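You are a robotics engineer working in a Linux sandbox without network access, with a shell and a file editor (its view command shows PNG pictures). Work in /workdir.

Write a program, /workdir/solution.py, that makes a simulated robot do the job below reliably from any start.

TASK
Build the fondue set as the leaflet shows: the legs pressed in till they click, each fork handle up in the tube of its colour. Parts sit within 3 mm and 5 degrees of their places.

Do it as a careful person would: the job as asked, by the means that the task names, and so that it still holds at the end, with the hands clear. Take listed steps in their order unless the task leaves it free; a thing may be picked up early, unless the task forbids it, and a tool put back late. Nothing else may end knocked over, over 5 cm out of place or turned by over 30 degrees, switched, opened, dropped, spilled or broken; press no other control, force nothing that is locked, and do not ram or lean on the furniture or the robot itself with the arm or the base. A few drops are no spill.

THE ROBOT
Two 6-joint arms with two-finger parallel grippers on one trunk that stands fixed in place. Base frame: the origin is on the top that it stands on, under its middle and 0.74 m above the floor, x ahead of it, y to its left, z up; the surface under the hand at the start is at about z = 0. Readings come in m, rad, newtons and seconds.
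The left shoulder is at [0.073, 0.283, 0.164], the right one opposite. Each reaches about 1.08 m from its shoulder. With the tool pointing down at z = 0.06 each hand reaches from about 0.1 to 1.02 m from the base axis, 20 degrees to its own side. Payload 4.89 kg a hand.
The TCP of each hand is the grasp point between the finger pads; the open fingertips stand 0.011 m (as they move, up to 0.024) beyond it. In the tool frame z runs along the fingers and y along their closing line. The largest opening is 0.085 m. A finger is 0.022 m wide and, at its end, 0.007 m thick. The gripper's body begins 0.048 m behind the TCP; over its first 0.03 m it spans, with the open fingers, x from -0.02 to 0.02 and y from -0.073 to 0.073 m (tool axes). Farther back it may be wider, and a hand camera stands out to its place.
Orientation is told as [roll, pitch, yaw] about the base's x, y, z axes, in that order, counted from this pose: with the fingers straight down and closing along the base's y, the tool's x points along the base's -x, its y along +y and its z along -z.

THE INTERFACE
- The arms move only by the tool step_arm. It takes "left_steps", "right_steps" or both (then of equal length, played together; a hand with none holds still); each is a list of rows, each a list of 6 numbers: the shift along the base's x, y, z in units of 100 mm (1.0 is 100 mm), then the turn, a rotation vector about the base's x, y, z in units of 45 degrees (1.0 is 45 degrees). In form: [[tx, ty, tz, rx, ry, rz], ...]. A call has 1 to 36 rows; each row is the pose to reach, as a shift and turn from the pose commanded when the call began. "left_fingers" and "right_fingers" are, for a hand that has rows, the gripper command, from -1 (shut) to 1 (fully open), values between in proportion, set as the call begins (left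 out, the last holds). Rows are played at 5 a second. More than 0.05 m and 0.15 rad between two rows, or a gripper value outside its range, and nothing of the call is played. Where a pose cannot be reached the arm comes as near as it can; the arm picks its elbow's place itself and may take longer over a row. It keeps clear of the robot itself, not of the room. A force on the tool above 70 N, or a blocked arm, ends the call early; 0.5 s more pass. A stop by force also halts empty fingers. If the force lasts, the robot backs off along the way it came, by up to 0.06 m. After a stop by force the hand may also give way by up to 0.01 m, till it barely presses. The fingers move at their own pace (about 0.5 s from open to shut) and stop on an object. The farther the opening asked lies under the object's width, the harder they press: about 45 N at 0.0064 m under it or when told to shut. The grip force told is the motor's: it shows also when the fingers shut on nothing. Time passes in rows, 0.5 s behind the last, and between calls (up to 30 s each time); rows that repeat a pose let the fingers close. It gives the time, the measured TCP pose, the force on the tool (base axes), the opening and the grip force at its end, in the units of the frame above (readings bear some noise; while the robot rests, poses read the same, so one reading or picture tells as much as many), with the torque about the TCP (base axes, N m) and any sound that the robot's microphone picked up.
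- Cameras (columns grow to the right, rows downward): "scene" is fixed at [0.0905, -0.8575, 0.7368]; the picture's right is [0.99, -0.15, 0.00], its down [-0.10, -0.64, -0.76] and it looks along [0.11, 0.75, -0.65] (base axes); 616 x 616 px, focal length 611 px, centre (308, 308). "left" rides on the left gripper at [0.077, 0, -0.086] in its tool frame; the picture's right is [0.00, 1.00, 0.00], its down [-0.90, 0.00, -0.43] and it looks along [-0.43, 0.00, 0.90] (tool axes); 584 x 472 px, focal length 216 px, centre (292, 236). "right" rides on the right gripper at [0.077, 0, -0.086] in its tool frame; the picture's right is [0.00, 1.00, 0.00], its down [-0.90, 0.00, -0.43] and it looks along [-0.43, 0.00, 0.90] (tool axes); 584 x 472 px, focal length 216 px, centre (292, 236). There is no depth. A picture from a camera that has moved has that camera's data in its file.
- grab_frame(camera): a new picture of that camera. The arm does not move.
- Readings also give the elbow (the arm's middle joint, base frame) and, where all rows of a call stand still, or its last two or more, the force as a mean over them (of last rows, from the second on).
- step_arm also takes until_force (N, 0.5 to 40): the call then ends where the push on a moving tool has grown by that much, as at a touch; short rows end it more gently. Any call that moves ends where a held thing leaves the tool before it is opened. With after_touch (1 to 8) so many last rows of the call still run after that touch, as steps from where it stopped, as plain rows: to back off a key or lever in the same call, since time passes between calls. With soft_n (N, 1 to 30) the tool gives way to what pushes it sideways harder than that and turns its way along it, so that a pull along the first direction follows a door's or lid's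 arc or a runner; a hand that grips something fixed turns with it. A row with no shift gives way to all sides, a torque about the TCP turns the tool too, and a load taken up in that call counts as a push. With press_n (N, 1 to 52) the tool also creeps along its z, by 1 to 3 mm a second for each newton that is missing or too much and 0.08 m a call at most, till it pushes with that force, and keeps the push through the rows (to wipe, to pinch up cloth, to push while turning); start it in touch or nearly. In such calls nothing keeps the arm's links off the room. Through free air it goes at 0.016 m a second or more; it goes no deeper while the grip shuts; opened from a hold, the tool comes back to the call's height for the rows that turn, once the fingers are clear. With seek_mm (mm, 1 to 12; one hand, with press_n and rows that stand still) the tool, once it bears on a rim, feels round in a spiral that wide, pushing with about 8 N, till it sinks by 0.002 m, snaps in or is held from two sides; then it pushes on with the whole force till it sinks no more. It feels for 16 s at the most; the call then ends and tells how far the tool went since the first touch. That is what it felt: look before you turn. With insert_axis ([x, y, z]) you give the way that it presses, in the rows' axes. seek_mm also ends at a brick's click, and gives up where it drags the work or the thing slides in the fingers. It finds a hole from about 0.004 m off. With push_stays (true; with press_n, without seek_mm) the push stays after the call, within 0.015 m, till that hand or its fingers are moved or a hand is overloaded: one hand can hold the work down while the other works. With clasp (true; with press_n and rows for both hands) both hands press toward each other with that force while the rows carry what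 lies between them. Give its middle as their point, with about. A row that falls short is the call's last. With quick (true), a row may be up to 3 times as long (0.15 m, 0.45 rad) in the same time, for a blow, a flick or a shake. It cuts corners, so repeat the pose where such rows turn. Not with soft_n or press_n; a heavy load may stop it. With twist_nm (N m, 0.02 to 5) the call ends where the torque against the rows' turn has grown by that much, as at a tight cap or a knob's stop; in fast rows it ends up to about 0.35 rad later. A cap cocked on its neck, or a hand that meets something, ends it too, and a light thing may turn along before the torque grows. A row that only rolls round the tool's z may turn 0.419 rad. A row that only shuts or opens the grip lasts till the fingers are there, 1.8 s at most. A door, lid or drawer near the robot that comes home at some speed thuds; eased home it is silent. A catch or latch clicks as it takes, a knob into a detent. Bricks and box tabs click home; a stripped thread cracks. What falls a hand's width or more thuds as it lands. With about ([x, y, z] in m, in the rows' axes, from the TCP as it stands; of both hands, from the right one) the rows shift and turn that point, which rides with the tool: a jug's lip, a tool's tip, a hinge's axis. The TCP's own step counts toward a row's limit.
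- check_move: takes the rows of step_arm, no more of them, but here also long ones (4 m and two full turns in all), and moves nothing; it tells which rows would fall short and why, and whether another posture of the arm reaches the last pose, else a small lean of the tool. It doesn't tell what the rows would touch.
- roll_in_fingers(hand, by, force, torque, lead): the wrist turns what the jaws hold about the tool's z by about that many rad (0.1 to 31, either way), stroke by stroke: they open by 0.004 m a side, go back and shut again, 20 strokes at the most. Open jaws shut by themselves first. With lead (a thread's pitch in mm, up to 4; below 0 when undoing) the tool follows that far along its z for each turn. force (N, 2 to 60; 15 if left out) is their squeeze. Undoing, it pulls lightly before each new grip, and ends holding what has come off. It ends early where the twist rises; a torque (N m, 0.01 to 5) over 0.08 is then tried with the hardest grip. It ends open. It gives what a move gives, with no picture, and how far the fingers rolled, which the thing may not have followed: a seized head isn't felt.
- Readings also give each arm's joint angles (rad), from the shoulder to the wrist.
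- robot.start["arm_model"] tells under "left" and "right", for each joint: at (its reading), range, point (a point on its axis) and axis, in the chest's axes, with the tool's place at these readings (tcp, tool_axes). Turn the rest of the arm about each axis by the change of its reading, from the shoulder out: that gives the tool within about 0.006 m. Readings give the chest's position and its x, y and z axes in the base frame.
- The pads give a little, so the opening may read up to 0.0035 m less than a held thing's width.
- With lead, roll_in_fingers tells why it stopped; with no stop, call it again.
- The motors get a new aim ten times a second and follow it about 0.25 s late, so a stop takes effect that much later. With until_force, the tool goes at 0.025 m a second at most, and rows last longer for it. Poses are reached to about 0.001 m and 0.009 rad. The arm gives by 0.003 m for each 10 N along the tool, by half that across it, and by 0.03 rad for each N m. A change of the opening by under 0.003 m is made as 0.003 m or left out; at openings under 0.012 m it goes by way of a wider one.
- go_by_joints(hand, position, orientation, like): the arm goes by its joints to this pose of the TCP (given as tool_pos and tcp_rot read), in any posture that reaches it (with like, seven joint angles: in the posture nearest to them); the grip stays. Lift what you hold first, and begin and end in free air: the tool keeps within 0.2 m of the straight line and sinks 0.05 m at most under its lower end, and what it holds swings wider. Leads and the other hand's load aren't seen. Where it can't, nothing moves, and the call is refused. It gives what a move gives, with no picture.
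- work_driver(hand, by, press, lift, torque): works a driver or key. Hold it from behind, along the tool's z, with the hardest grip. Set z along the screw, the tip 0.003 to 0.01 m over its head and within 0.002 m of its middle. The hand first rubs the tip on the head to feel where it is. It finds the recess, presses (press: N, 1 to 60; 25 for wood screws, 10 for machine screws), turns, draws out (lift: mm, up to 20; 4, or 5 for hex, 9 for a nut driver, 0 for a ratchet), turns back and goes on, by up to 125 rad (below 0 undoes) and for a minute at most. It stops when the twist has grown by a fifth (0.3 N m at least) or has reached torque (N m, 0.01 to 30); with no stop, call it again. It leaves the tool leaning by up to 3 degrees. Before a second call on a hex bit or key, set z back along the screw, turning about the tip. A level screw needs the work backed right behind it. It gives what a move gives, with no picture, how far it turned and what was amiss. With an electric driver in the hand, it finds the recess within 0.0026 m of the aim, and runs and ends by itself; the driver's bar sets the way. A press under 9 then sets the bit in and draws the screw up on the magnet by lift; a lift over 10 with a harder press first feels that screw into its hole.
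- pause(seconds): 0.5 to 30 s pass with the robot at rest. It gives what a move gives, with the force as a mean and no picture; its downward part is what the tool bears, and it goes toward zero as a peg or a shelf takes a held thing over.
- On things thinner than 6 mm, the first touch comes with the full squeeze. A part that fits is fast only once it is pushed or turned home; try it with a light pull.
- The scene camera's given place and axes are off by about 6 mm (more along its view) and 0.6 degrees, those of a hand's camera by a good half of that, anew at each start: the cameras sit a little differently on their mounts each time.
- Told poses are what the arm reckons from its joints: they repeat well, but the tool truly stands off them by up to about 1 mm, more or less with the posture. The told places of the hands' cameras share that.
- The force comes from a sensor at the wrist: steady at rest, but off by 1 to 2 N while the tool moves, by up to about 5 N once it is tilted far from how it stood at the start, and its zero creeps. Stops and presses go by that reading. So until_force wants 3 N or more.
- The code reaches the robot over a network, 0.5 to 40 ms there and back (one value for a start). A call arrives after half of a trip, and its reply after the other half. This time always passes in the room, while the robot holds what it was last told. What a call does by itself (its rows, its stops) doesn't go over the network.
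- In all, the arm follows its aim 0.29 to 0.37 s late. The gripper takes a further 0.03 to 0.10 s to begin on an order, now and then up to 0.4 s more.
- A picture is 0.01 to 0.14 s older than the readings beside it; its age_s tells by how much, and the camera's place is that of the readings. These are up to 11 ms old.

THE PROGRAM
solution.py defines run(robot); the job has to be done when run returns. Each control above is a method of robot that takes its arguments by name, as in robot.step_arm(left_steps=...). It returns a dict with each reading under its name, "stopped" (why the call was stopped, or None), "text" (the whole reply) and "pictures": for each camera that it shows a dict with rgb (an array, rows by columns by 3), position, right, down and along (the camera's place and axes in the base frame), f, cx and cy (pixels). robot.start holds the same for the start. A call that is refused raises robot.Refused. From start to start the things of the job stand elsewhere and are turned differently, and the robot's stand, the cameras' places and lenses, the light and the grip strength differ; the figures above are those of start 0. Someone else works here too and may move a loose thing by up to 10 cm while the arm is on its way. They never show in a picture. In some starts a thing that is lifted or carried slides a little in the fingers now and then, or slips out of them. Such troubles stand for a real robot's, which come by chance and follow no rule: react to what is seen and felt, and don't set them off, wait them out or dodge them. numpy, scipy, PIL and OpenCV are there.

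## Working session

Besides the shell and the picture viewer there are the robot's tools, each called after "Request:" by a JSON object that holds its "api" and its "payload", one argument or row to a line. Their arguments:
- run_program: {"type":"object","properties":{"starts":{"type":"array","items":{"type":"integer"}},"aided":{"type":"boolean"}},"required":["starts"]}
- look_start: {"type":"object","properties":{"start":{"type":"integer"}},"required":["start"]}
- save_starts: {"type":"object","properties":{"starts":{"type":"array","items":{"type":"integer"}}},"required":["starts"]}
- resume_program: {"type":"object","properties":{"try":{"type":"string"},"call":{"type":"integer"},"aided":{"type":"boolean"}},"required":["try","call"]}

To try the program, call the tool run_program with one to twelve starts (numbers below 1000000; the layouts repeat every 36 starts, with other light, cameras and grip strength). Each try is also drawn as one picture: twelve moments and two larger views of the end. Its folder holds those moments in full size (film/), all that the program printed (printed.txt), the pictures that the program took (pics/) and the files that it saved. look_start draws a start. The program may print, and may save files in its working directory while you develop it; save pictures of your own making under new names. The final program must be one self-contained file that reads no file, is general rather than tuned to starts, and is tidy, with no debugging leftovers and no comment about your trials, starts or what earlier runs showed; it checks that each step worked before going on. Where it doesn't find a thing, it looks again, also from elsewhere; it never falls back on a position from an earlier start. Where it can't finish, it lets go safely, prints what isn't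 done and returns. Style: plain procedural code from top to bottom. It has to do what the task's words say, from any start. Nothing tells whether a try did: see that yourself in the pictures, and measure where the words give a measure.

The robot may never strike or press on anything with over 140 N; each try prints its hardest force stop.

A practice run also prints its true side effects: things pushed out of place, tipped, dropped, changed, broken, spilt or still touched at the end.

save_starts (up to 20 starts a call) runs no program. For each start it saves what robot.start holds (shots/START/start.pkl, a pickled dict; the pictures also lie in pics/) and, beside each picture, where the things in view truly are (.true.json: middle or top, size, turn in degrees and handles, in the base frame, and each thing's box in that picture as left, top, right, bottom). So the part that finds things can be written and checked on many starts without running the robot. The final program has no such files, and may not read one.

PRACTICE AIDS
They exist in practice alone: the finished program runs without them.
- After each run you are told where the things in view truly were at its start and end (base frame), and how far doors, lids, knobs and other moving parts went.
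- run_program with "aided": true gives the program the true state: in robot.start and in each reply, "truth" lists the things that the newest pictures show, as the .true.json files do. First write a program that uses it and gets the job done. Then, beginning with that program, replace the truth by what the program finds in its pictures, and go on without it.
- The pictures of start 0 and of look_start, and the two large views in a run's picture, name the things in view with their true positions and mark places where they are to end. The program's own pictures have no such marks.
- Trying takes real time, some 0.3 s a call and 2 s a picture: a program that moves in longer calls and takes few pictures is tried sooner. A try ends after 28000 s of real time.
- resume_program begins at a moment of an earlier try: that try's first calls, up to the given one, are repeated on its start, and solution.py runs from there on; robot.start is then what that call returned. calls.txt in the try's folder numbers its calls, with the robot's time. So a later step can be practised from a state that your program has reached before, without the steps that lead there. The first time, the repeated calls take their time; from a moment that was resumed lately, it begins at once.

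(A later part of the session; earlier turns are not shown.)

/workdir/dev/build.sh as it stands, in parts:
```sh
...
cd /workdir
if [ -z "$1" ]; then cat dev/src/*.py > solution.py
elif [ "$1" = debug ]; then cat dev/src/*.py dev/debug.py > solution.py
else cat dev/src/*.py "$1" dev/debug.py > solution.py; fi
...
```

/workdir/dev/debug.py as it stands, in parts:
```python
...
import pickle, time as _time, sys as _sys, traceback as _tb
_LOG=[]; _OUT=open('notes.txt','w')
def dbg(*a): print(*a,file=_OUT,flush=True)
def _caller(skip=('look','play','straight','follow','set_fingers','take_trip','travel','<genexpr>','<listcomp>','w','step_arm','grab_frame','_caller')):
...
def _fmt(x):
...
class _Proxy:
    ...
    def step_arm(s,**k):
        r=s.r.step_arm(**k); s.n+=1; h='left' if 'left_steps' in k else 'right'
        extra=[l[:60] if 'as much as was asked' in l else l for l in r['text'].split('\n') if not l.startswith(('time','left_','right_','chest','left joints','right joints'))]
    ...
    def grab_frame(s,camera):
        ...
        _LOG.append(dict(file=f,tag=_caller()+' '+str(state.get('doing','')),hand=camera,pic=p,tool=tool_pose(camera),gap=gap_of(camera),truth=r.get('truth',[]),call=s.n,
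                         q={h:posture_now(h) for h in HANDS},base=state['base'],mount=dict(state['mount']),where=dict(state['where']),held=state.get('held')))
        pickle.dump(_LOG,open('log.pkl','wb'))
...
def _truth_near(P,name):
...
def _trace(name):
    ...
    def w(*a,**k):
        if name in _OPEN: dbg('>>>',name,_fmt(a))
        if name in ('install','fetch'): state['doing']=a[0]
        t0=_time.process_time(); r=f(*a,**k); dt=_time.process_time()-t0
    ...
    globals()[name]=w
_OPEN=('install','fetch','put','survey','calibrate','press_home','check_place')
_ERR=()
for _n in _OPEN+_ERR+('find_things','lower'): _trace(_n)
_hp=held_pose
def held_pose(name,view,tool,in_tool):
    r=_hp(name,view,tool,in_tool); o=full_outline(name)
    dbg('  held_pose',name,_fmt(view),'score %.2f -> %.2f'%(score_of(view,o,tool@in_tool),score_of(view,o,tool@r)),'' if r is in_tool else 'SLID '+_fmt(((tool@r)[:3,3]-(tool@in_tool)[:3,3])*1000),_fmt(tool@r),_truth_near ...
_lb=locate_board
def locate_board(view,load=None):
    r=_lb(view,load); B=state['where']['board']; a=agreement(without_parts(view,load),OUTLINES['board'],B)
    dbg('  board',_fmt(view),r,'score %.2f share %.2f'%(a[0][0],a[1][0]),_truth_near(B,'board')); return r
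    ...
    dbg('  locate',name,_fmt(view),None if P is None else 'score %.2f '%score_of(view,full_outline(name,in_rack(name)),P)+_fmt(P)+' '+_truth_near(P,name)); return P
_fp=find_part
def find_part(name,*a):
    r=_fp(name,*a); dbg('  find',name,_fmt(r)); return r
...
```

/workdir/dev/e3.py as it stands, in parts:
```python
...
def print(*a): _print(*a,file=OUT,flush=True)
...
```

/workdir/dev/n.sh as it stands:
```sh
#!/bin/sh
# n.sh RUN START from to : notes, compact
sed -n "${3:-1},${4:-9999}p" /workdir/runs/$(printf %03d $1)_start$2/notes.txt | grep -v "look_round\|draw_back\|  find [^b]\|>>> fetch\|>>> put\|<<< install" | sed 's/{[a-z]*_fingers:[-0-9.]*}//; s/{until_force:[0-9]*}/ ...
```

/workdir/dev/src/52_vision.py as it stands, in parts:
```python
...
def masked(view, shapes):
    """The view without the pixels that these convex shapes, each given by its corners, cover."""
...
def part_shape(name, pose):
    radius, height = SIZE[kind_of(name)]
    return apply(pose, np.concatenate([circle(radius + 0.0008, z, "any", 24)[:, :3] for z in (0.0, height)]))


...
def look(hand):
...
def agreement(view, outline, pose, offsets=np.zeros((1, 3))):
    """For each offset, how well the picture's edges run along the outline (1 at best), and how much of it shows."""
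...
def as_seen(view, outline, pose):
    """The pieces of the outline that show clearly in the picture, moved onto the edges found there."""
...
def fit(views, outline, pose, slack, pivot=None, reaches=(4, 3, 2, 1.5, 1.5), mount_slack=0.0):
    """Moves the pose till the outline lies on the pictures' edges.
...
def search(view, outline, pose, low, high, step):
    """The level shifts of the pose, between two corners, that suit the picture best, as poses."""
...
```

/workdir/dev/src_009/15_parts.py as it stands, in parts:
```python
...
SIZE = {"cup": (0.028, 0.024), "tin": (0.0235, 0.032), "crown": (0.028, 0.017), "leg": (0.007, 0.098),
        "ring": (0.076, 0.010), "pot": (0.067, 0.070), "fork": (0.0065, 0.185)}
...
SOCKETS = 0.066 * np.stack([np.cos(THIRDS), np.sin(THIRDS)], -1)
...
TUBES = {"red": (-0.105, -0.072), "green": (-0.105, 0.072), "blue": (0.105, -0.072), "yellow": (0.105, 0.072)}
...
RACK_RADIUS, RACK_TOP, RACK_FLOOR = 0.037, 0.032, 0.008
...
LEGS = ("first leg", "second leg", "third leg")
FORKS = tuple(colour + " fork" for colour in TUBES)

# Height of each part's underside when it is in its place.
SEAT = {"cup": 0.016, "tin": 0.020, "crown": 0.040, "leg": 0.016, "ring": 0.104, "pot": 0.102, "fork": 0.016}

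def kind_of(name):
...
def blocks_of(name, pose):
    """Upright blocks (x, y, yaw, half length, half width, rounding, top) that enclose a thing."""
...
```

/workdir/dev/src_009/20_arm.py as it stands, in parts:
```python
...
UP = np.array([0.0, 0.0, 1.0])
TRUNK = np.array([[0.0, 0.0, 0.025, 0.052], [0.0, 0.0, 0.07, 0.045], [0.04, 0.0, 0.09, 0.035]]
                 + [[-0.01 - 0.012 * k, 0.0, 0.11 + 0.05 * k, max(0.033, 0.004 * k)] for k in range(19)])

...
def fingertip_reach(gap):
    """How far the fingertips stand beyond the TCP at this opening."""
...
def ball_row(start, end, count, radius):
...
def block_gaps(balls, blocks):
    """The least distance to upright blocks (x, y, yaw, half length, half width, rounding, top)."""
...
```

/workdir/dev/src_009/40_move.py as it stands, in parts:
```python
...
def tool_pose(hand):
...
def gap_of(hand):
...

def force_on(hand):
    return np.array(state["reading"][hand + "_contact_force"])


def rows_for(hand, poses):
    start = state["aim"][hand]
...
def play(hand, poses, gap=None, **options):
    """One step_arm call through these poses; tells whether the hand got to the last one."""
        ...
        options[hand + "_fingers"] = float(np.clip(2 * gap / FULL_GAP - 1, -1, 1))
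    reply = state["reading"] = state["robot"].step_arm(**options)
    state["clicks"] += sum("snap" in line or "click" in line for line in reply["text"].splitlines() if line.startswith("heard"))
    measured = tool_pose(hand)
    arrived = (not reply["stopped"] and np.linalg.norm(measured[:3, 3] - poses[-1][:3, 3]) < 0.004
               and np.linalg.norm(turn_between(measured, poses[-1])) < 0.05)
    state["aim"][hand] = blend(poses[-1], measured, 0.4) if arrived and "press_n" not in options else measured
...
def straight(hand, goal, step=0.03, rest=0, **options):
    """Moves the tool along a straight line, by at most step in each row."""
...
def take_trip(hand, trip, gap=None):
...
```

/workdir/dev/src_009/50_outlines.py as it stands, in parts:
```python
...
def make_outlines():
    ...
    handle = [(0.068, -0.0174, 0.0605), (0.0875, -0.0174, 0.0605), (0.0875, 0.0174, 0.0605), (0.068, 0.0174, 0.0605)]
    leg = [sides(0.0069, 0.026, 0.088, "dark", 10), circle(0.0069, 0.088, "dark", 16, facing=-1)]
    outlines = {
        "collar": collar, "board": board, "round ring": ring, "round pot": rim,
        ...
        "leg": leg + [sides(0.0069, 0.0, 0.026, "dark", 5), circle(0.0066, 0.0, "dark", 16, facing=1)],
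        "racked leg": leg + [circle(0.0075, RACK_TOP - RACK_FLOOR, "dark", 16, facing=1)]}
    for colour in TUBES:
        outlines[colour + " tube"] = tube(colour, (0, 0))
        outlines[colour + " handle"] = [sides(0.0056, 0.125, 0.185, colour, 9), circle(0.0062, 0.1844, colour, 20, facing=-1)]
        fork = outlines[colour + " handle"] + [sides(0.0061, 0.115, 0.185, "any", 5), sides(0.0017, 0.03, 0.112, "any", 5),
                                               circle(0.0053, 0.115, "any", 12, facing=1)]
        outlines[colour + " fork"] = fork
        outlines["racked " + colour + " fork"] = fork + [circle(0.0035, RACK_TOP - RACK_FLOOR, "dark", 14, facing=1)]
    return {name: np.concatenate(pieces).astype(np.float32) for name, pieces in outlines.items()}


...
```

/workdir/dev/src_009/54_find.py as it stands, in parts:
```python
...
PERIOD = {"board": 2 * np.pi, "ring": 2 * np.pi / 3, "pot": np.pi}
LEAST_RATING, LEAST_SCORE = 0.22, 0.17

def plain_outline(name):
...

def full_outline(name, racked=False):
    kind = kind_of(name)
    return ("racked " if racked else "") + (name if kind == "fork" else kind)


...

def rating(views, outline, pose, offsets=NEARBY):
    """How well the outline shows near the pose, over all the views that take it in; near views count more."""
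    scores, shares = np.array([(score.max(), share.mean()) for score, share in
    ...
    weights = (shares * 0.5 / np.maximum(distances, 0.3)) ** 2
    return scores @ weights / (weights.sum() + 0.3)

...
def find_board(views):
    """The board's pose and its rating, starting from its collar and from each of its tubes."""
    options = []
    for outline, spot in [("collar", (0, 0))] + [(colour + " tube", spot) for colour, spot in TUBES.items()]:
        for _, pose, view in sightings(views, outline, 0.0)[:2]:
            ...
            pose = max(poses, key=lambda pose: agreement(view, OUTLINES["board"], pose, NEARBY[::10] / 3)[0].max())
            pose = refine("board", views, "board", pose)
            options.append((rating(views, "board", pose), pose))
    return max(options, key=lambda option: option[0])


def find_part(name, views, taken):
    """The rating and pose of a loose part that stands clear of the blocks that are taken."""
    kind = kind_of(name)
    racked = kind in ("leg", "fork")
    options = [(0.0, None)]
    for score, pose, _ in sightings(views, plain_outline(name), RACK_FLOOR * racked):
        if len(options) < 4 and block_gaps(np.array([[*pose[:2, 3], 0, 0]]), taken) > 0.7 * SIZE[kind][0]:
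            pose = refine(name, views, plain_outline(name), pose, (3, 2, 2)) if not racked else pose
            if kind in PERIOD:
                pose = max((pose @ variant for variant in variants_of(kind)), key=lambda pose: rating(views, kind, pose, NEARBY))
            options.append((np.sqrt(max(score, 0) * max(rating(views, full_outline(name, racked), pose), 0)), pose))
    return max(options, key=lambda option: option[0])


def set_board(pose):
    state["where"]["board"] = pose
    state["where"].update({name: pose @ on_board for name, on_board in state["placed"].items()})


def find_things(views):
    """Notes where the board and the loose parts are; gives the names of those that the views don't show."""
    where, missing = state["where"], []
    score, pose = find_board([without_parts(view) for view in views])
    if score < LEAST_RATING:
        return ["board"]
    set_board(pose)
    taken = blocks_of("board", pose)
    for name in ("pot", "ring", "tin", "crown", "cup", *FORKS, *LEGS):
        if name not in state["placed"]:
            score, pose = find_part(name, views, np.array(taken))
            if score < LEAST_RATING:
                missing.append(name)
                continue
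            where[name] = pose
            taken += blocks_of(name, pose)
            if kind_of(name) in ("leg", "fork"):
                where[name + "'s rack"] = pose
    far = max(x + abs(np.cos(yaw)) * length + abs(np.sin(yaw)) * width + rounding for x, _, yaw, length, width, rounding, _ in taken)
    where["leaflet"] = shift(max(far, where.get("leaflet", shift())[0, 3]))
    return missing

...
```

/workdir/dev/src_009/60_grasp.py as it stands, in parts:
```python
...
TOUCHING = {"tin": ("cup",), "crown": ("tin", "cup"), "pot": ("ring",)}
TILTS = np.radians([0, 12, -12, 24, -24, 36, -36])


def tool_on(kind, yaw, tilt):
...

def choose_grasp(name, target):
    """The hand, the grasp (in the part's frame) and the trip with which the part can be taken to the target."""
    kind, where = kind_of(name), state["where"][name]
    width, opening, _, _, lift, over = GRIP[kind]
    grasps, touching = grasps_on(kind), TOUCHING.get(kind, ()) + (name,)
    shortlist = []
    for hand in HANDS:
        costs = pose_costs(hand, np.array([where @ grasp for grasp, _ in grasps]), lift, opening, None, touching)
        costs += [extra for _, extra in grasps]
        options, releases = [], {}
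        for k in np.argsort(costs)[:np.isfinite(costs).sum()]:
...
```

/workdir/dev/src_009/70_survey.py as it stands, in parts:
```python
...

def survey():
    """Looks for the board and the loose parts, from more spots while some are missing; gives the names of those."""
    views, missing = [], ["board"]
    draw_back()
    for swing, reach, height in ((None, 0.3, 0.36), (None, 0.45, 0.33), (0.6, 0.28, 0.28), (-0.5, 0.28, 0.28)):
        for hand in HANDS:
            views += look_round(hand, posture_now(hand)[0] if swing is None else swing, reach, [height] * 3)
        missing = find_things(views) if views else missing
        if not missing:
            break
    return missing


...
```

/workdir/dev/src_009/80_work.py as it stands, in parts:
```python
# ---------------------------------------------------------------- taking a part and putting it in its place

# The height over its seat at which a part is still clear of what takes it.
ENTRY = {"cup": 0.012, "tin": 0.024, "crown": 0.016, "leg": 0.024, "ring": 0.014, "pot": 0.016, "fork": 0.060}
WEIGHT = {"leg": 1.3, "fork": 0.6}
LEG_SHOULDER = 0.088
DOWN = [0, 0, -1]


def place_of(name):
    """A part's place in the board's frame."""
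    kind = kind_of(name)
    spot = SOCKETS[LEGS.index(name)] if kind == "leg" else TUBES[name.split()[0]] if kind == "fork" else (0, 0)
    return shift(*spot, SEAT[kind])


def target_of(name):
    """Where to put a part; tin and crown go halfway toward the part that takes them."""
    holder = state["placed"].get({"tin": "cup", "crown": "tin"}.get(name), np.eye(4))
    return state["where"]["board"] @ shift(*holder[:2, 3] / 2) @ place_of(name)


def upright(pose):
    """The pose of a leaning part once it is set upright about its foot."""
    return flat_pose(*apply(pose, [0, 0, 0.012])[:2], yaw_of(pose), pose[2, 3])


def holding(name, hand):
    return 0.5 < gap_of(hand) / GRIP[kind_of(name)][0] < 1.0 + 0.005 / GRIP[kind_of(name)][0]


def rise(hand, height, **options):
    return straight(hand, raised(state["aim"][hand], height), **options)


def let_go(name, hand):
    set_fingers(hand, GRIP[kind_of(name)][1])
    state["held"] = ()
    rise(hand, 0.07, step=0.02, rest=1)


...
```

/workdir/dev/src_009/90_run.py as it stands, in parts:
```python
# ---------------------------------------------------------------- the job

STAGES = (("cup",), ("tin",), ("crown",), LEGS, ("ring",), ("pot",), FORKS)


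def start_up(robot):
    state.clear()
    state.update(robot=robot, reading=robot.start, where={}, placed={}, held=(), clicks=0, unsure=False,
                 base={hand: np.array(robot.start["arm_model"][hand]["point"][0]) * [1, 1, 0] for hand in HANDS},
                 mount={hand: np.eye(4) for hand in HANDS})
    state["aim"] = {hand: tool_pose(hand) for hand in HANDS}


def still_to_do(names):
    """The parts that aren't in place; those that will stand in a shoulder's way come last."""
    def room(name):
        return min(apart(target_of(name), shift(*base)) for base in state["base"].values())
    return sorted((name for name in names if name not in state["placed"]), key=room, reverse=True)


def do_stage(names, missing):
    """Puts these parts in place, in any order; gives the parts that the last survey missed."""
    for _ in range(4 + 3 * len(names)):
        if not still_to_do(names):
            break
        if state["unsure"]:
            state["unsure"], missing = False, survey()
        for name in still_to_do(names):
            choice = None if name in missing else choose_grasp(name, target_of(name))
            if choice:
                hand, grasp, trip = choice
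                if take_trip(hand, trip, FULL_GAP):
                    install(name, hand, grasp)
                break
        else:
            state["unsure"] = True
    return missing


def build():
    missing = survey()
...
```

```bash
cd /workdir; python3 - <<'E'
def sub(p,*pairs):
    p='dev/src/'+p; s=open(p).read()
    for a,b in zip(pairs[::2],pairs[1::2]):
        assert s.count(a)==1,(p,a,s.count(a)); s=s.replace(a,b)
    open(p,'w').write(s)
sub('15_parts.py','''FORKS = tuple(colour + " fork" for colour in TUBES)
''','''FORKS = tuple(colour + " fork" for colour in TUBES)
RODS = LEGS + FORKS
PARTS = ("pot", "ring", "tin", "crown", "cup", *FORKS, *LEGS)
''')
sub('20_arm.py','''[0.04, 0.0, 0.09, 0.035]]
''','''[0.04, 0.0, 0.09, 0.035], [-0.12, 0.0, 0.97, 0.17]]
''')
sub('40_move.py','''    reply = state["reading"] = state["robot"].step_arm(**options)
''','''    try:
        reply = state["reading"] = state["robot"].step_arm(**options)
    except state["robot"].Refused:
        return False
''','''def force_on(hand):
    return np.array(state["reading"][hand + "_contact_force"])


''','')
sub('50_outlines.py','''    leg = [sides(0.0069, 0.026, 0.088, "dark", 10), circle(0.0069, 0.088, "dark", 16, facing=-1)]
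''','''    leg = [sides(0.0069, 0.026, 0.088, "dark", 10), circle(0.0069, 0.088, "dark", 24, facing=-1)]
''','''        "racked leg": leg + [circle(0.0075, RACK_TOP - RACK_FLOOR, "dark", 16, facing=1)]}
''','''        "racked leg": leg + [circle(0.0075, RACK_TOP - RACK_FLOOR, "dark", 16, facing=1)],
        "held leg": [sides(0.0069, 0.03, 0.07, "dark", 6), circle(0.0069, 0.088, "dark", 48, facing=-1)],
        "leg hole": [circle(0.0075, RACK_TOP - RACK_FLOOR, "dark", 16)], "fork hole": [circle(0.0035, RACK_TOP - RACK_FLOOR, "dark", 16)]}
''','''        fork = outlines[colour + " handle"] + [sides(0.0061, 0.115, 0.185, "any", 5), sides(0.0017, 0.03, 0.112, "any", 5),
                                               circle(0.0053, 0.115, "any", 12, facing=1)]
        outlines[colour + " fork"] = fork
''','''        fork = outlines[colour + " handle"] + [sides(0.0061, 0.115, 0.185, "any", 5), sides(0.0017, 0.03, 0.112, "any", 5),
                                               circle(0.0053, 0.115, "any", 12, facing=1), circle(0.0062, 0.1844, "any", 16, facing=-1)]
        outlines[colour + " fork"] = fork
        outlines["held " + colour + " fork"] = [sides(0.0059, 0.118, 0.15, colour, 6), circle(0.0062, 0.1844, "dark", 48, facing=-1),
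                                                circle(0.0053, 0.115, colour, 28, facing=1)]
''')
sub('52_vision.py','''    return apply(pose, np.concatenate([circle(radius + 0.0008, z, "any", 24)[:, :3] for z in (0.0, height)]))
''','''    levels = [(0.003, 0.0), (radius, 0.115)] if name in FORKS else [(radius, 0.0)]
    return apply(pose, np.concatenate([circle(r + 0.0008, z, "any", 24)[:, :3] for r, z in levels + [(radius, height)]]))
''')
s=open('dev/src/54_find.py').read()
s=s[:s.index('def find_part(')]
s=s.replace('''def full_outline(name, racked=False):
    kind = kind_of(name)
    return ("racked " if racked else "") + (name if kind == "fork" else kind)
''','''def full_outline(name, racked=False):
    return ("racked " if racked else "") + (name if name in FORKS else kind_of(name))
''')
s=s.replace('''def rating(views, outline, pose, offsets=NEARBY):
    """How well the outline shows near the pose, over all the views that take it in; near views count more."""''','''def rating(views, outline, pose, offsets=NEARBY, unseen=0.0):
    """How well the outline shows near the pose, over all the views; near views count more. With no view it is unseen."""''')
s=s.replace("return scores @ weights / (weights.sum() + 0.3)","return (scores @ weights + 0.3 * unseen) / (weights.sum() + 0.3)")
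s=s.replace("LEAST_RATING, LEAST_SCORE = 0.22, 0.17","GOOD_RATING, LEAST_RATING, LEAST_SCORE = 0.33, 0.22, 0.17")
s=s.replace('''    """The board's pose and its rating, starting from its collar and from each of its tubes."""
    options = []
''','''    """The board's rating and pose, starting from its collar and from each of its tubes."""
    known = state["where"].get("board")
    options = [] if known is None else [(rating([without_parts(view) for view in views], "board", known, unseen=GOOD_RATING), known)]
    if options and options[0][0] >= GOOD_RATING:
        return options[0]
''')
s=s.replace('''            pose = refine("board", views, "board", pose)
            options.append((rating(views, "board", pose), pose))
''','''            clear = [without_parts(view, pose) for view in views]
            pose = refine("board", clear, "board", pose)
            options.append((rating(clear, "board", pose), pose))
''')
s+='''def find_part(name, views, taken):
    """The rating and pose of a loose part that stands clear of the blocks that are taken."""
    kind, known, racked = kind_of(name), state["where"].get(name), name in RODS

    def is_free(pose):
        return block_gaps(np.array([[*pose[:2, 3], 0, 0]]), taken) > 0.7 * SIZE[kind][0]

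    options = [(0.0, None)]
    if known is not None and is_free(known):
        options = [(rating(views, full_outline(name, in_rack(name)), known, unseen=GOOD_RATING), known)]
    if options[0][0] >= GOOD_RATING:
        return options[0]
    for score, pose, _ in sightings(views, plain_outline(name), RACK_FLOOR * racked):
        if len(options) < 4 and is_free(pose):
            pose = refine(name, views, plain_outline(name), pose, (3, 2, 2)) if not racked else pose
            if kind in PERIOD:
                pose = max((pose @ variant for variant in variants_of(kind)), key=lambda pose: rating(views, kind, pose, NEARBY))
            options.append((np.sqrt(max(score, 0) * max(rating(views, full_outline(name, racked), pose), 0)), pose))
    return max(options, key=lambda option: option[0])


def set_board(pose):
    state["where"]["board"] = pose
    state["where"].update({name: pose @ on_board for name, on_board in state["aboard"].items()})


def forget(name):
    state["where"].pop(name, None)
    state["aboard"].pop(name, None)


def find_things(views):
    """Notes where the board and the loose parts are, and forgets those that are no longer where they were."""
    where = state["where"]
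    score, pose = find_board(views)
    if score >= LEAST_RATING:
        set_board(pose)
    if "board" not in where:
        return
    taken = blocks_of("board", where["board"])
    for name in PARTS:
        if name not in state["aboard"]:
            score, pose = find_part(name, views, np.array(taken))
            if score < LEAST_RATING:
                forget(name)
                continue
            if name in RODS and pose is not where.get(name):
                where[name + "'s rack"] = pose
            where[name] = pose
            taken += blocks_of(name, pose)
    far = max(x + abs(np.cos(yaw)) * length + abs(np.sin(yaw)) * width + rounding for x, _, yaw, length, width, rounding, _ in taken)
    where["leaflet"] = shift(max(far, where.get("leaflet", shift())[0, 3]))


def without_parts(view, board=None, load=None):
    """The view without the parts on the board and the carried one, for a clear look at the board."""
    board = state["where"]["board"] if board is None else board
    parts = [(name, board @ on_board) for name, on_board in state["aboard"].items()] + ([load] if load else [])
    return masked(view, [part_shape(name, pose) for name, pose in parts])


def score_of(view, outline, pose):
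    return agreement(view, OUTLINES[outline], pose)[0][0]


def upright(pose):
    """The pose of a leaning part once it is set upright about its foot."""
    return flat_pose(*apply(pose, [0, 0, 0.012])[:2], yaw_of(pose), pose[2, 3])


def in_rack(name):
    rack = state["where"].get(name + "'s rack")
    return rack is not None and name in state["where"] and np.linalg.norm(rack[:3, 3] - state["where"][name][:3, 3]) < 0.02


def locate(name, view, guess, span=0.014):
    """The pose of a standing part that is near the guess, from a close view; None if it isn't there."""
    if name in RODS and name in state["aboard"]:
        return locate_top(name, view, guess)
    kind, outline = kind_of(name), full_outline(name, in_rack(name))
    pose = search(view, OUTLINES[plain_outline(name)], upright(guess), (-span, -span), (span, span), 0.001)[0]
    if kind in PERIOD:
        pose = refine(name, [view], plain_outline(name), pose)
    pose = max((pose @ variant for variant in variants_of(kind)), key=lambda pose: agreement(view, OUTLINES[outline], pose, NEARBY[::10] / 10)[0].max())
    pose = refine(name, [view], outline, pose)
    return pose if score_of(view, outline, pose) > LEAST_SCORE else None


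def locate_top(name, view, guess):
    """The pose of a leg or fork whose foot is held where the guess has it; None if its top isn't seen."""
    outline, guess, height = full_outline(name, name in LEGS), upright(guess), SIZE[kind_of(name)][1]
    foot, span = shift(*guess[:3, 3]) @ shift(z=0.012), 0.075 * height
    x, y = (search(view, OUTLINES[plain_outline(name)], guess, (-span, -span), (span, span), 0.0005)[0] - guess)[:2, 3] / (0.8 * height)
    pose = foot @ small_pose([0, 0, 0, -y, x, 0]) @ inverse(foot) @ guess
    pose = fit([view], OUTLINES[outline], pose, [0.0003, 0.0003, 0, 0.01, 0.01, 0], foot, (2, 2, 1.5, 1.5))
    return pose if score_of(view, outline, pose) > LEAST_SCORE else None


def locate_board(view, load=None):
    """Corrects the board's pose from a close view; tells whether it was where it had been."""
    view, outline = without_parts(view, load=load), OUTLINES["board"]
    pose = search(view, outline, state["where"]["board"], (-0.006, -0.006), (0.006, 0.006), 0.001)[0]
    share = agreement(view, outline, pose)[1][0]
    pose = fit([view], outline, pose, [0.002, 0.002, 0, 0, 0, 0.006 if share > 0.4 else 0.001])
    if score_of(view, "board", pose) < LEAST_SCORE * min(1, 2 * share):
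        return False
    set_board(pose)
    return True


def held_pose(name, view, tool, in_tool):
    """Where the part is in the fingers now; it may have slid or swung between the pads."""
    outline, before, by_rim = state["held outline"], tool @ in_tool, name in ("ring", "pot")
    pivot = flat_pose(*tool[:2, 3], np.arctan2(-tool[0, 1], tool[1, 1]), tool[2, 3])
    slides = np.stack(np.meshgrid(np.arange(-8, 9), [0], np.arange(-20, 5)), -1).reshape(-1, 3) @ pivot[:3, :3].T * 0.00075
    options = []
    for swing in np.radians(np.arange(-5, 6)):
        pose = pivot @ turn("y", swing) @ inverse(pivot) @ before
        scores = agreement(view, outline, pose, slides)[0] - 12 * np.linalg.norm(slides, axis=1) - 2 * abs(swing)
        options.append((scores.max(), shift(*slides[scores.argmax()]) @ pose))
    slack = [0.002, 0.0003, 0.002, 0.03 if by_rim else 0.002, 0.012, 0.015 * by_rim]
    pose = fit([view], outline, max(options, key=lambda option: option[0])[1], slack, pivot, (2, 2, 1.5) if name in RODS else (4, 3, 2, 1.5))
    gain = agreement(view, outline, pose)[0][0] - agreement(view, outline, before)[0][0]
    return inverse(tool) @ pose if gain > (0.2 if name in RODS else 0.06) else in_tool


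'''
open('dev/src/54_find.py','w').write(s)

sub('60_grasp.py','''def choose_grasp(name, target):''','''def view_costs(name, hand, tools):
    """Extra costs of tool poses at a part: for a hidden foot, a lean that the pads don't take out, and a heading tried before."""
    pose = state["where"][name]
    sight = ball_row(tools[:, :3] @ CAMERA_PLACE, raised(pose, 0.035)[None, :3, 3], 14, 0.005)[:, :-3]
    costs = 2.0 * (block_gaps(sight, table_blocks((name,))) < 0) + 40 * abs(tools[:, :2, 0] @ pose[:2, 2])
    for tried_hand, tried in state["tried"][name]:
        costs += 1.5 * np.maximum(tools[:, :3, 0] @ tried[:3, 0], 0) ** 2 * (1 + (hand == tried_hand))
    return costs


def choose_grasp(name, target):''','''        costs = pose_costs(hand, np.array([where @ grasp for grasp, _ in grasps]), lift, opening, None, touching)
        costs += [extra for _, extra in grasps]
''','''        costs = pose_costs(hand, picks, lift, opening, None, touching) + view_costs(name, hand, picks) + [extra for _, extra in grasps]
''','''    kind, where = kind_of(name), state["where"][name]
''','''    kind, where = kind_of(name), upright(state["where"][name])
''','''    shortlist = []
''','''    picks, shortlist = np.array([where @ grasp for grasp, _ in grasps]), []
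''','''TILTS = np.radians([0, 12, -12, 24, -24, 36, -36])
''','''TILTS = np.radians([0, 12, -12, 24, -24, 36, -36])
CAMERA_PLACE = np.array([0.077, 0.0, -0.086, 1.0])
''')
sub('70_survey.py','''def survey():
    """Looks for the board and the loose parts, from more spots while some are missing; gives the names of those."""
    views, missing = [], ["board"]
    draw_back()
    for swing, reach, height in ((None, 0.3, 0.36), (None, 0.45, 0.33), (0.6, 0.28, 0.28), (-0.5, 0.28, 0.28)):
''','''def survey(wanted):
    """Looks for the board and the loose parts, from more spots till the wanted ones are found."""
    views = []
    draw_back()
    for swing, reach, height in ((None, 0.3, 0.36), (0.0, 0.45, 0.33), (0.6, 0.28, 0.28), (-0.5, 0.28, 0.28)):
''','''        missing = find_things(views) if views else missing
        if not missing:
            break
    return missing
''','''        if views:
            find_things(views)
        if all(name in state["where"] for name in wanted):
            break
''')
open('dev/src/80_work.py','w').write('''# ---------------------------------------------------------------- taking a part and putting it in its place

# The height over its seat at which a part is still clear of what takes it.
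ENTRY = {"cup": 0.012, "tin": 0.024, "crown": 0.016, "leg": 0.024, "ring": 0.014, "pot": 0.016, "fork": 0.060}
DOWN = [0, 0, -1]


def place_of(name):
    """A part's place in the board's frame."""
    kind = kind_of(name)
    spot = SOCKETS[LEGS.index(name)] if kind == "leg" else TUBES[name.split()[0]] if kind == "fork" else (0, 0)
    return shift(*spot, SEAT[kind])


def target_of(name):
    """Where to put a part; tin and crown go halfway toward the part that takes them."""
    holder = state["aboard"].get({"tin": "cup", "crown": "tin"}.get(name), np.eye(4))
    return state["where"]["board"] @ shift(*holder[:2, 3] / 2) @ place_of(name)


def note_aboard(name, pose):
    state["where"][name], state["aboard"][name] = pose, inverse(state["where"]["board"]) @ pose


def holding(name, hand):
    return abs(gap_of(hand) - GRIP[kind_of(name)][0]) < 0.0035


def rise(hand, height, **options):
    return straight(hand, raised(state["aim"][hand], height), **options)


def let_go(name, hand):
    set_fingers(hand, GRIP[kind_of(name)][1])
    state["held"] = ()
    rise(hand, 0.07, step=0.02, rest=1)


def lose(name, hand):
    """Opens the hand, takes it up and notes that the part has to be looked for."""
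    let_go(name, hand)
    forget(name)


def grip(name, hand, grasp):
    """Takes hold of the part that the hand is above and sets it upright; gives its pose in the tool frame, or None."""
    kind, where = kind_of(name), state["where"]
    _, opening, _, _, lift, _ = GRIP[kind]
    planned, pose = where[name], locate(name, look(hand), where[name])
    if pose is None:
        return forget(name)
    where[name] = pose
    if abs(wrapped(yaw_of(pose) - yaw_of(planned))) > 0.15:
        return None
    pick = upright(pose) @ grasp
    straight(hand, raised(pick, lift - 0.01), gap=opening)
    arrived = straight(hand, pick, step=0.005, rest=2, until_force=8)
    seen = locate(name, look(hand), pose)
    if not arrived or seen is None or apart(upright(seen), upright(pose)) > 0.004:
        return lose(name, hand)
    set_fingers(hand, 0.0)
    if not holding(name, hand):
        return lose(name, hand)
    view = look(hand)
    pose = locate_top(name, view, seen) if name in RODS else locate(name, view, seen, 0.006)
    if pose is None:
        return lose(name, hand)
    outline = full_outline(name)
    state["held outline"] = as_seen(view, OUTLINES["held " + outline], pose) if name in RODS else OUTLINES[outline]
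    in_tool, where[name], state["held"] = inverse(tool_pose(hand)) @ pose, upright(pose), (name,)
    if name in RODS:
        straight(hand, where[name] @ inverse(in_tool), step=0.002, rest=2)
    return in_tool


def lift_out(name, hand):
    """Lifts the gripped part; tells whether it came free and is still in the hand."""
    kind, pick = kind_of(name), state["aim"][hand]
    free = name not in RODS or straight(hand, raised(pick, 0.03), step=0.004, until_force=6)
    if not free and holding(name, hand) and name in LEGS and name in state["aboard"]:
        state["done"].add(name)
    if free:
        straight(hand, raised(pick, GRIP[kind][4]), step=0.015, rest=1)
    if not holding(name, hand):
        return lose(name, hand)
    if free and in_rack(name):
        free = agreement(look(hand), OUTLINES[kind + " hole"], state["where"][name], 0.4 * NEARBY)[0].max() > 0.3
    if not free:
        straight(hand, pick, step=0.004, until_force=6)
        return let_go(name, hand)
    state["aboard"].pop(name, None)
    return True


def carry(name, hand, in_tool, target):
    """Takes the held part to above the target; gives how it is turned against the target, or None."""
    for _, release in best_release(hand, name, in_tool, target)[:12:3]:
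        if holding(name, hand) and travel(hand, [raised(release, GRIP[kind_of(name)][5]), release], load=(name, in_tool)):
            return inverse(target) @ release @ in_tool
    return None


def lower(name, hand, release):
    """Lowers the held part onto its seat, feeling round if it lands on a rim; tells whether it got there."""
    low_enough = release[2, 3] + 0.35 * ENTRY[kind_of(name)]
    straight(hand, raised(release, -0.008), step=0.002, until_force=5)
    if holding(name, hand) and tool_pose(hand)[2, 3] > low_enough:
        play(hand, [state["aim"][hand]] * 2, press_n=8, seek_mm=4, insert_axis=DOWN)
        rise(hand, 0.002)
        straight(hand, shift(*state["aim"][hand][:2, 3] - release[:2, 3], -0.008) @ release, step=0.002, until_force=5)
    return tool_pose(hand)[2, 3] < low_enough and holding(name, hand)


def put(name, hand, in_tool):
    """Brings the held part onto its seat and keeps hold of it; tells whether that worked. If not, it is put back."""
    kind = kind_of(name)
    for _ in range(3):
        spin = carry(name, hand, in_tool, target_of(name))
        if spin is None:
            break
        for _ in range(2):
            view, tool = look(hand), tool_pose(hand)
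            in_tool = held_pose(name, view, tool, in_tool)
            in_place = locate_board(view, (name, tool @ in_tool))
            release = target_of(name) @ spin @ inverse(in_tool)
            if not in_place or not straight(hand, raised(release, ENTRY[kind]), step=0.005, rest=1, until_force=6):
                break
        else:
            if lower(name, hand, release):
                return True
        if not holding(name, hand):
            break
        rise(hand, max(raised(release, GRIP[kind][5])[2, 3] - state["aim"][hand][2, 3], 0.01), step=0.01)
        if not in_place:
            score, board = find_board([masked(look(hand), [part_shape(name, tool_pose(hand) @ in_tool)])])
            if score < LEAST_RATING:
                break
            set_board(board)
    origin = state["where"][name]
    spin = carry(name, hand, in_tool, origin)
    if spin is not None:
        lower(name, hand, origin @ spin @ inverse(in_tool))
    elif holding(name, hand):
        rise(hand, -0.3, step=0.01, until_force=5)
    lose(name, hand)
    return False


def press_home(name, hand, clicks):
    """Presses a leg into its socket with the shut fingers on its point; tells whether it clicked."""
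    if state["clicks"] == clicks:
        set_fingers(hand, 0.024)
        tool = state["aim"][hand].copy()
        clear = 0.005 + 0.011 * np.sin(lean_of(tool))
        tool[:3, 3] = apply(target_of(name), [0, 0, SIZE["leg"][1] + clear]) - fingertip_reach(0.0) * tool[:3, 2]
        straight(hand, tool, step=0.015)
        set_fingers(hand, 0.0)
        rise(hand, -clear - 0.006, step=0.002, until_force=6)
    for force in (20, 35, 50):
        if state["clicks"] == clicks:
            play(hand, [state["aim"][hand]] * 3, press_n=force, insert_axis=DOWN)
    rise(hand, 0.0001)
    return state["clicks"] > clicks


def check_place(name, hand):
    """Looks whether a part on the board stands in its place; notes where it is, or that it is lost."""
    view = look(hand)
    if not locate_board(view):
        return False
    pose = locate(name, view, target_of(name) if name in FORKS else state["where"][name])
    if pose is None:
        return forget(name)
    note_aboard(name, pose)
    on_board, middle = state["aboard"][name], shift(z=SIZE[kind_of(name)][1] / 2)
    askew = abs(wrapped(yaw_of(on_board), PERIOD[name])) if name in PERIOD else 0.0
    # A fork that won't stay upright may rest against its tube's rim.
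    limit = 0.007 if name in FORKS and len(state["tried"][name]) > 3 else 0.0025
    return apart(on_board @ middle, place_of(name) @ middle) < limit and askew < 0.06


def install(name, hand, grasp):
    """One attempt at a part, with the hand above it; tells whether the part is in its place now."""
    if name in state["aboard"] and name not in LEGS and check_place(name, hand):
        return True
    state["tried"][name].append((hand, state["aim"][hand]))
    in_tool, clicks = grip(name, hand, grasp) if name in state["where"] else None, state["clicks"]
    if in_tool is None:
        return False
    in_tube = name in FORKS and name in state["aboard"]
    if not in_tube and not (lift_out(name, hand) and put(name, hand, in_tool)):
        return False
    note_aboard(name, target_of(name))
    clicked = name in LEGS and press_home(name, hand, clicks)
    let_go(name, hand)
    return clicked if name in LEGS else check_place(name, hand)


''')
open('dev/src/90_run.py','w').write('''# ---------------------------------------------------------------- the job

STAGES = (("cup",), ("tin",), ("crown",), LEGS, ("ring",), ("pot",), FORKS)


def start_up(robot):
    state.clear()
    state.update(robot=robot, reading=robot.start, where={}, aboard={}, done=set(), held=(), clicks=0,
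                 tried={name: [] for name in PARTS}, mount={hand: np.eye(4) for hand in HANDS},
                 base={hand: np.array(robot.start["arm_model"][hand]["point"][0]) * [1, 1, 0] for hand in HANDS})
    state["aim"] = {hand: tool_pose(hand) for hand in HANDS}


def still_to_do(names):
    """The parts that aren't in place; those that will stand in a shoulder's way come last."""
    def room(name):
        return min(apart(target_of(name), shift(*base)) for base in state["base"].values())
    return sorted((name for name in names if name not in state["done"]), key=room, reverse=True)


def do_stage(names):
    """Puts these parts in place, in any order; tells whether that worked."""
    stuck = 0
    for _ in range(4 + 4 * len(names)):
        if not still_to_do(names) or stuck > 1:
            break
        if stuck or any(name not in state["where"] for name in names):
            survey(names)
        for name in still_to_do(names):
            choice = choose_grasp(name, target_of(name)) if name in state["where"] else None
            if choice:
                stuck, (hand, grasp, trip) = 0, choice
                if not take_trip(hand, trip, FULL_GAP):
                    state["tried"][name].append((hand, state["where"][name] @ grasp))
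                    draw_back()
                elif install(name, hand, grasp):
                    state["done"].add(name)
                break
        else:
            stuck += 1
    return not still_to_do(names)


def build():
    survey(PARTS)
    if "board" not in state["where"]:
        return
    for hand in HANDS:
        if not calibrate(hand):
            survey(PARTS)
            calibrate(hand)
    if all(do_stage(names) for names in STAGES):
        # A last look at the parts that later moves could have disturbed.
        state["done"] -= {"pot", *FORKS}
        do_stage(("pot", *FORKS))


def run(robot):
    start_up(robot)
    build()
    draw_back()
    left_over = [name for names in STAGES for name in names if name not in state["done"]]
    print("Not done, these parts are not in place: " + ", ".join(left_over) if left_over else "The fondue set is built.")
''')
p='dev/debug.py'; s=open(p).read()
s=s.replace("        r=s.r.step_arm(**k); s.n+=1;","        if s.n>_CAP or _time.process_time()>_CPU: raise RuntimeError('cap')\n        try: r=s.r.step_arm(**k)\n        except s.Refused as e: dbg('REFUSED',_caller(),e); raise\n        s.n+=1;")
s=s.replace("_LOG=[];","_CAP,_CPU=640,330; _LOG=[];")
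s=s.replace("if name in ('install','fetch'):","if name in ('install',):").replace("_OPEN=('install','fetch','put','survey','calibrate','press_home','check_place')","_OPEN=('install','survey','calibrate')").replace("('find_things','lower')","('find_things','lower','grip','lift_out','put','press_home','check_place')")
s=s.replace("o=full_outline(name)\n","o=state['held outline']\n").replace("(score_of(view,o,tool@in_tool),score_of(view,o,tool@r))","(agreement(view,o,tool@in_tool)[0][0],agreement(view,o,tool@r)[0][0])")
s=s.replace("without_parts(view,load)","without_parts(view,load=load)")
s=s.replace("_fp=find_part\n","""_lt=locate_top
def locate_top(name,view,*a):
    P=_lt(name,view,*a)
    if name not in state['aboard'] or _sys._getframe(1).f_code.co_name=='grip': dbg('  top',name,_fmt(view),None if P is None else 'score %.2f '%score_of(view,full_outline(name,name in LEGS),P)+_fmt(P)+' '+_truth_near(P,name))
    return P
_fp=find_part
""")
s=s.replace("where=dict(state['where']),","where=dict(state['where']),aboard=dict(state['aboard']),")
open(p,'w').write(s)
open('dev/n.sh','w').write('''#!/bin/sh
# n.sh RUN START from to : notes, compact
sed -n "${3:-1},${4:-9999}p" /workdir/runs/$(printf %03d $1)_start$2/notes.txt | grep -v "look_round\\|draw_back\\|  find [^b]" | sed 's/{[a-z]*_fingers:[-0-9.]*}//; s/{until_force:[0-9]*}//; s/ (left hand)//; s/ (right hand)//; s/: the force on the tool changed.*//; s/ tilt 0$//; s/^ *//; s/, / /g' | cut -c1-${W:-170}
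''')
E
cat > dev/s.py <<'E'
"""s.py RUN [START..]: one-line-per-event summary of debug runs"""
import sys,glob,re
for d in sorted(glob.glob(f'/workdir/runs/{int(sys.argv[1]):03d}_start*'),key=lambda d:int(d.split('start')[-1])):
    if len(sys.argv)>2 and d.split('start')[-1] not in sys.argv[2:]: continue
    out=[]; last=''; n=t=''
    for i,l in enumerate(open(d+'/notes.txt'),1):
        m=re.match(r'\s+#(\d+) \S+ . t=([\d.]+)',l)
        if m: n,t=m.groups()
        if l.startswith('>>> install'):
            m=re.match(r'>>> install \[(.*) (left|right) <.* l([\d.]+)>',l); tl=round(180-float(m[3])); out.append(f"|{m[1].split()[0][:3]}:{m[2][0]}{tl or ''}"); at=i
        elif l.startswith('<<< install') and 'True' not in l: out.append(f'FAIL@{at}')
        elif l.startswith('>>> survey'): out.append(f'S@{i}')
        elif l.startswith('  find_things'): out.append('r')
        elif l.startswith('<<< calibrate') and 'True' not in l: out.append('CALFAIL')
        elif 'SLID' in l and 'held_pose pot' not in l: out.append('slid')
        elif 'seek_mm' in l: out.append('seek')
        elif 'left the tool' in l: out.append('SLIP')
        elif 'thud' in l: out.append('thud')
        elif 'REFUSED' in l or 'Traceback' in l: out.append(l.strip()[:60]+f'@{i}')
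        elif m and 'stopped' in l and 'force on the tool changed' not in l: out.append(f'STOP@{i}')
        elif m and 'short' in l: out.append(f'short@{i}')
        elif l.startswith('  board') and 'False' in l: out.append('noboard')
        elif l.startswith(('  locate','  top')):
            e=re.search(r'ERR (\S+) (\S+)',l)
            if l.rstrip().endswith('None'): out.append('none')
            elif e and max(abs(float(e[1])),abs(float(e[2])))>2: out.append(f'err{e[1]},{e[2]}')
        elif l.startswith('cpu'): last=l[:9]
    print(d.split('start')[-1],f'n={n} t={t}',last,' '.join(out).replace(' |','|'))
E
sh dev/build.sh debug; python3 -m pyflakes solution.py 2>/dev/null | head
```

```text
1449 solution.py
```

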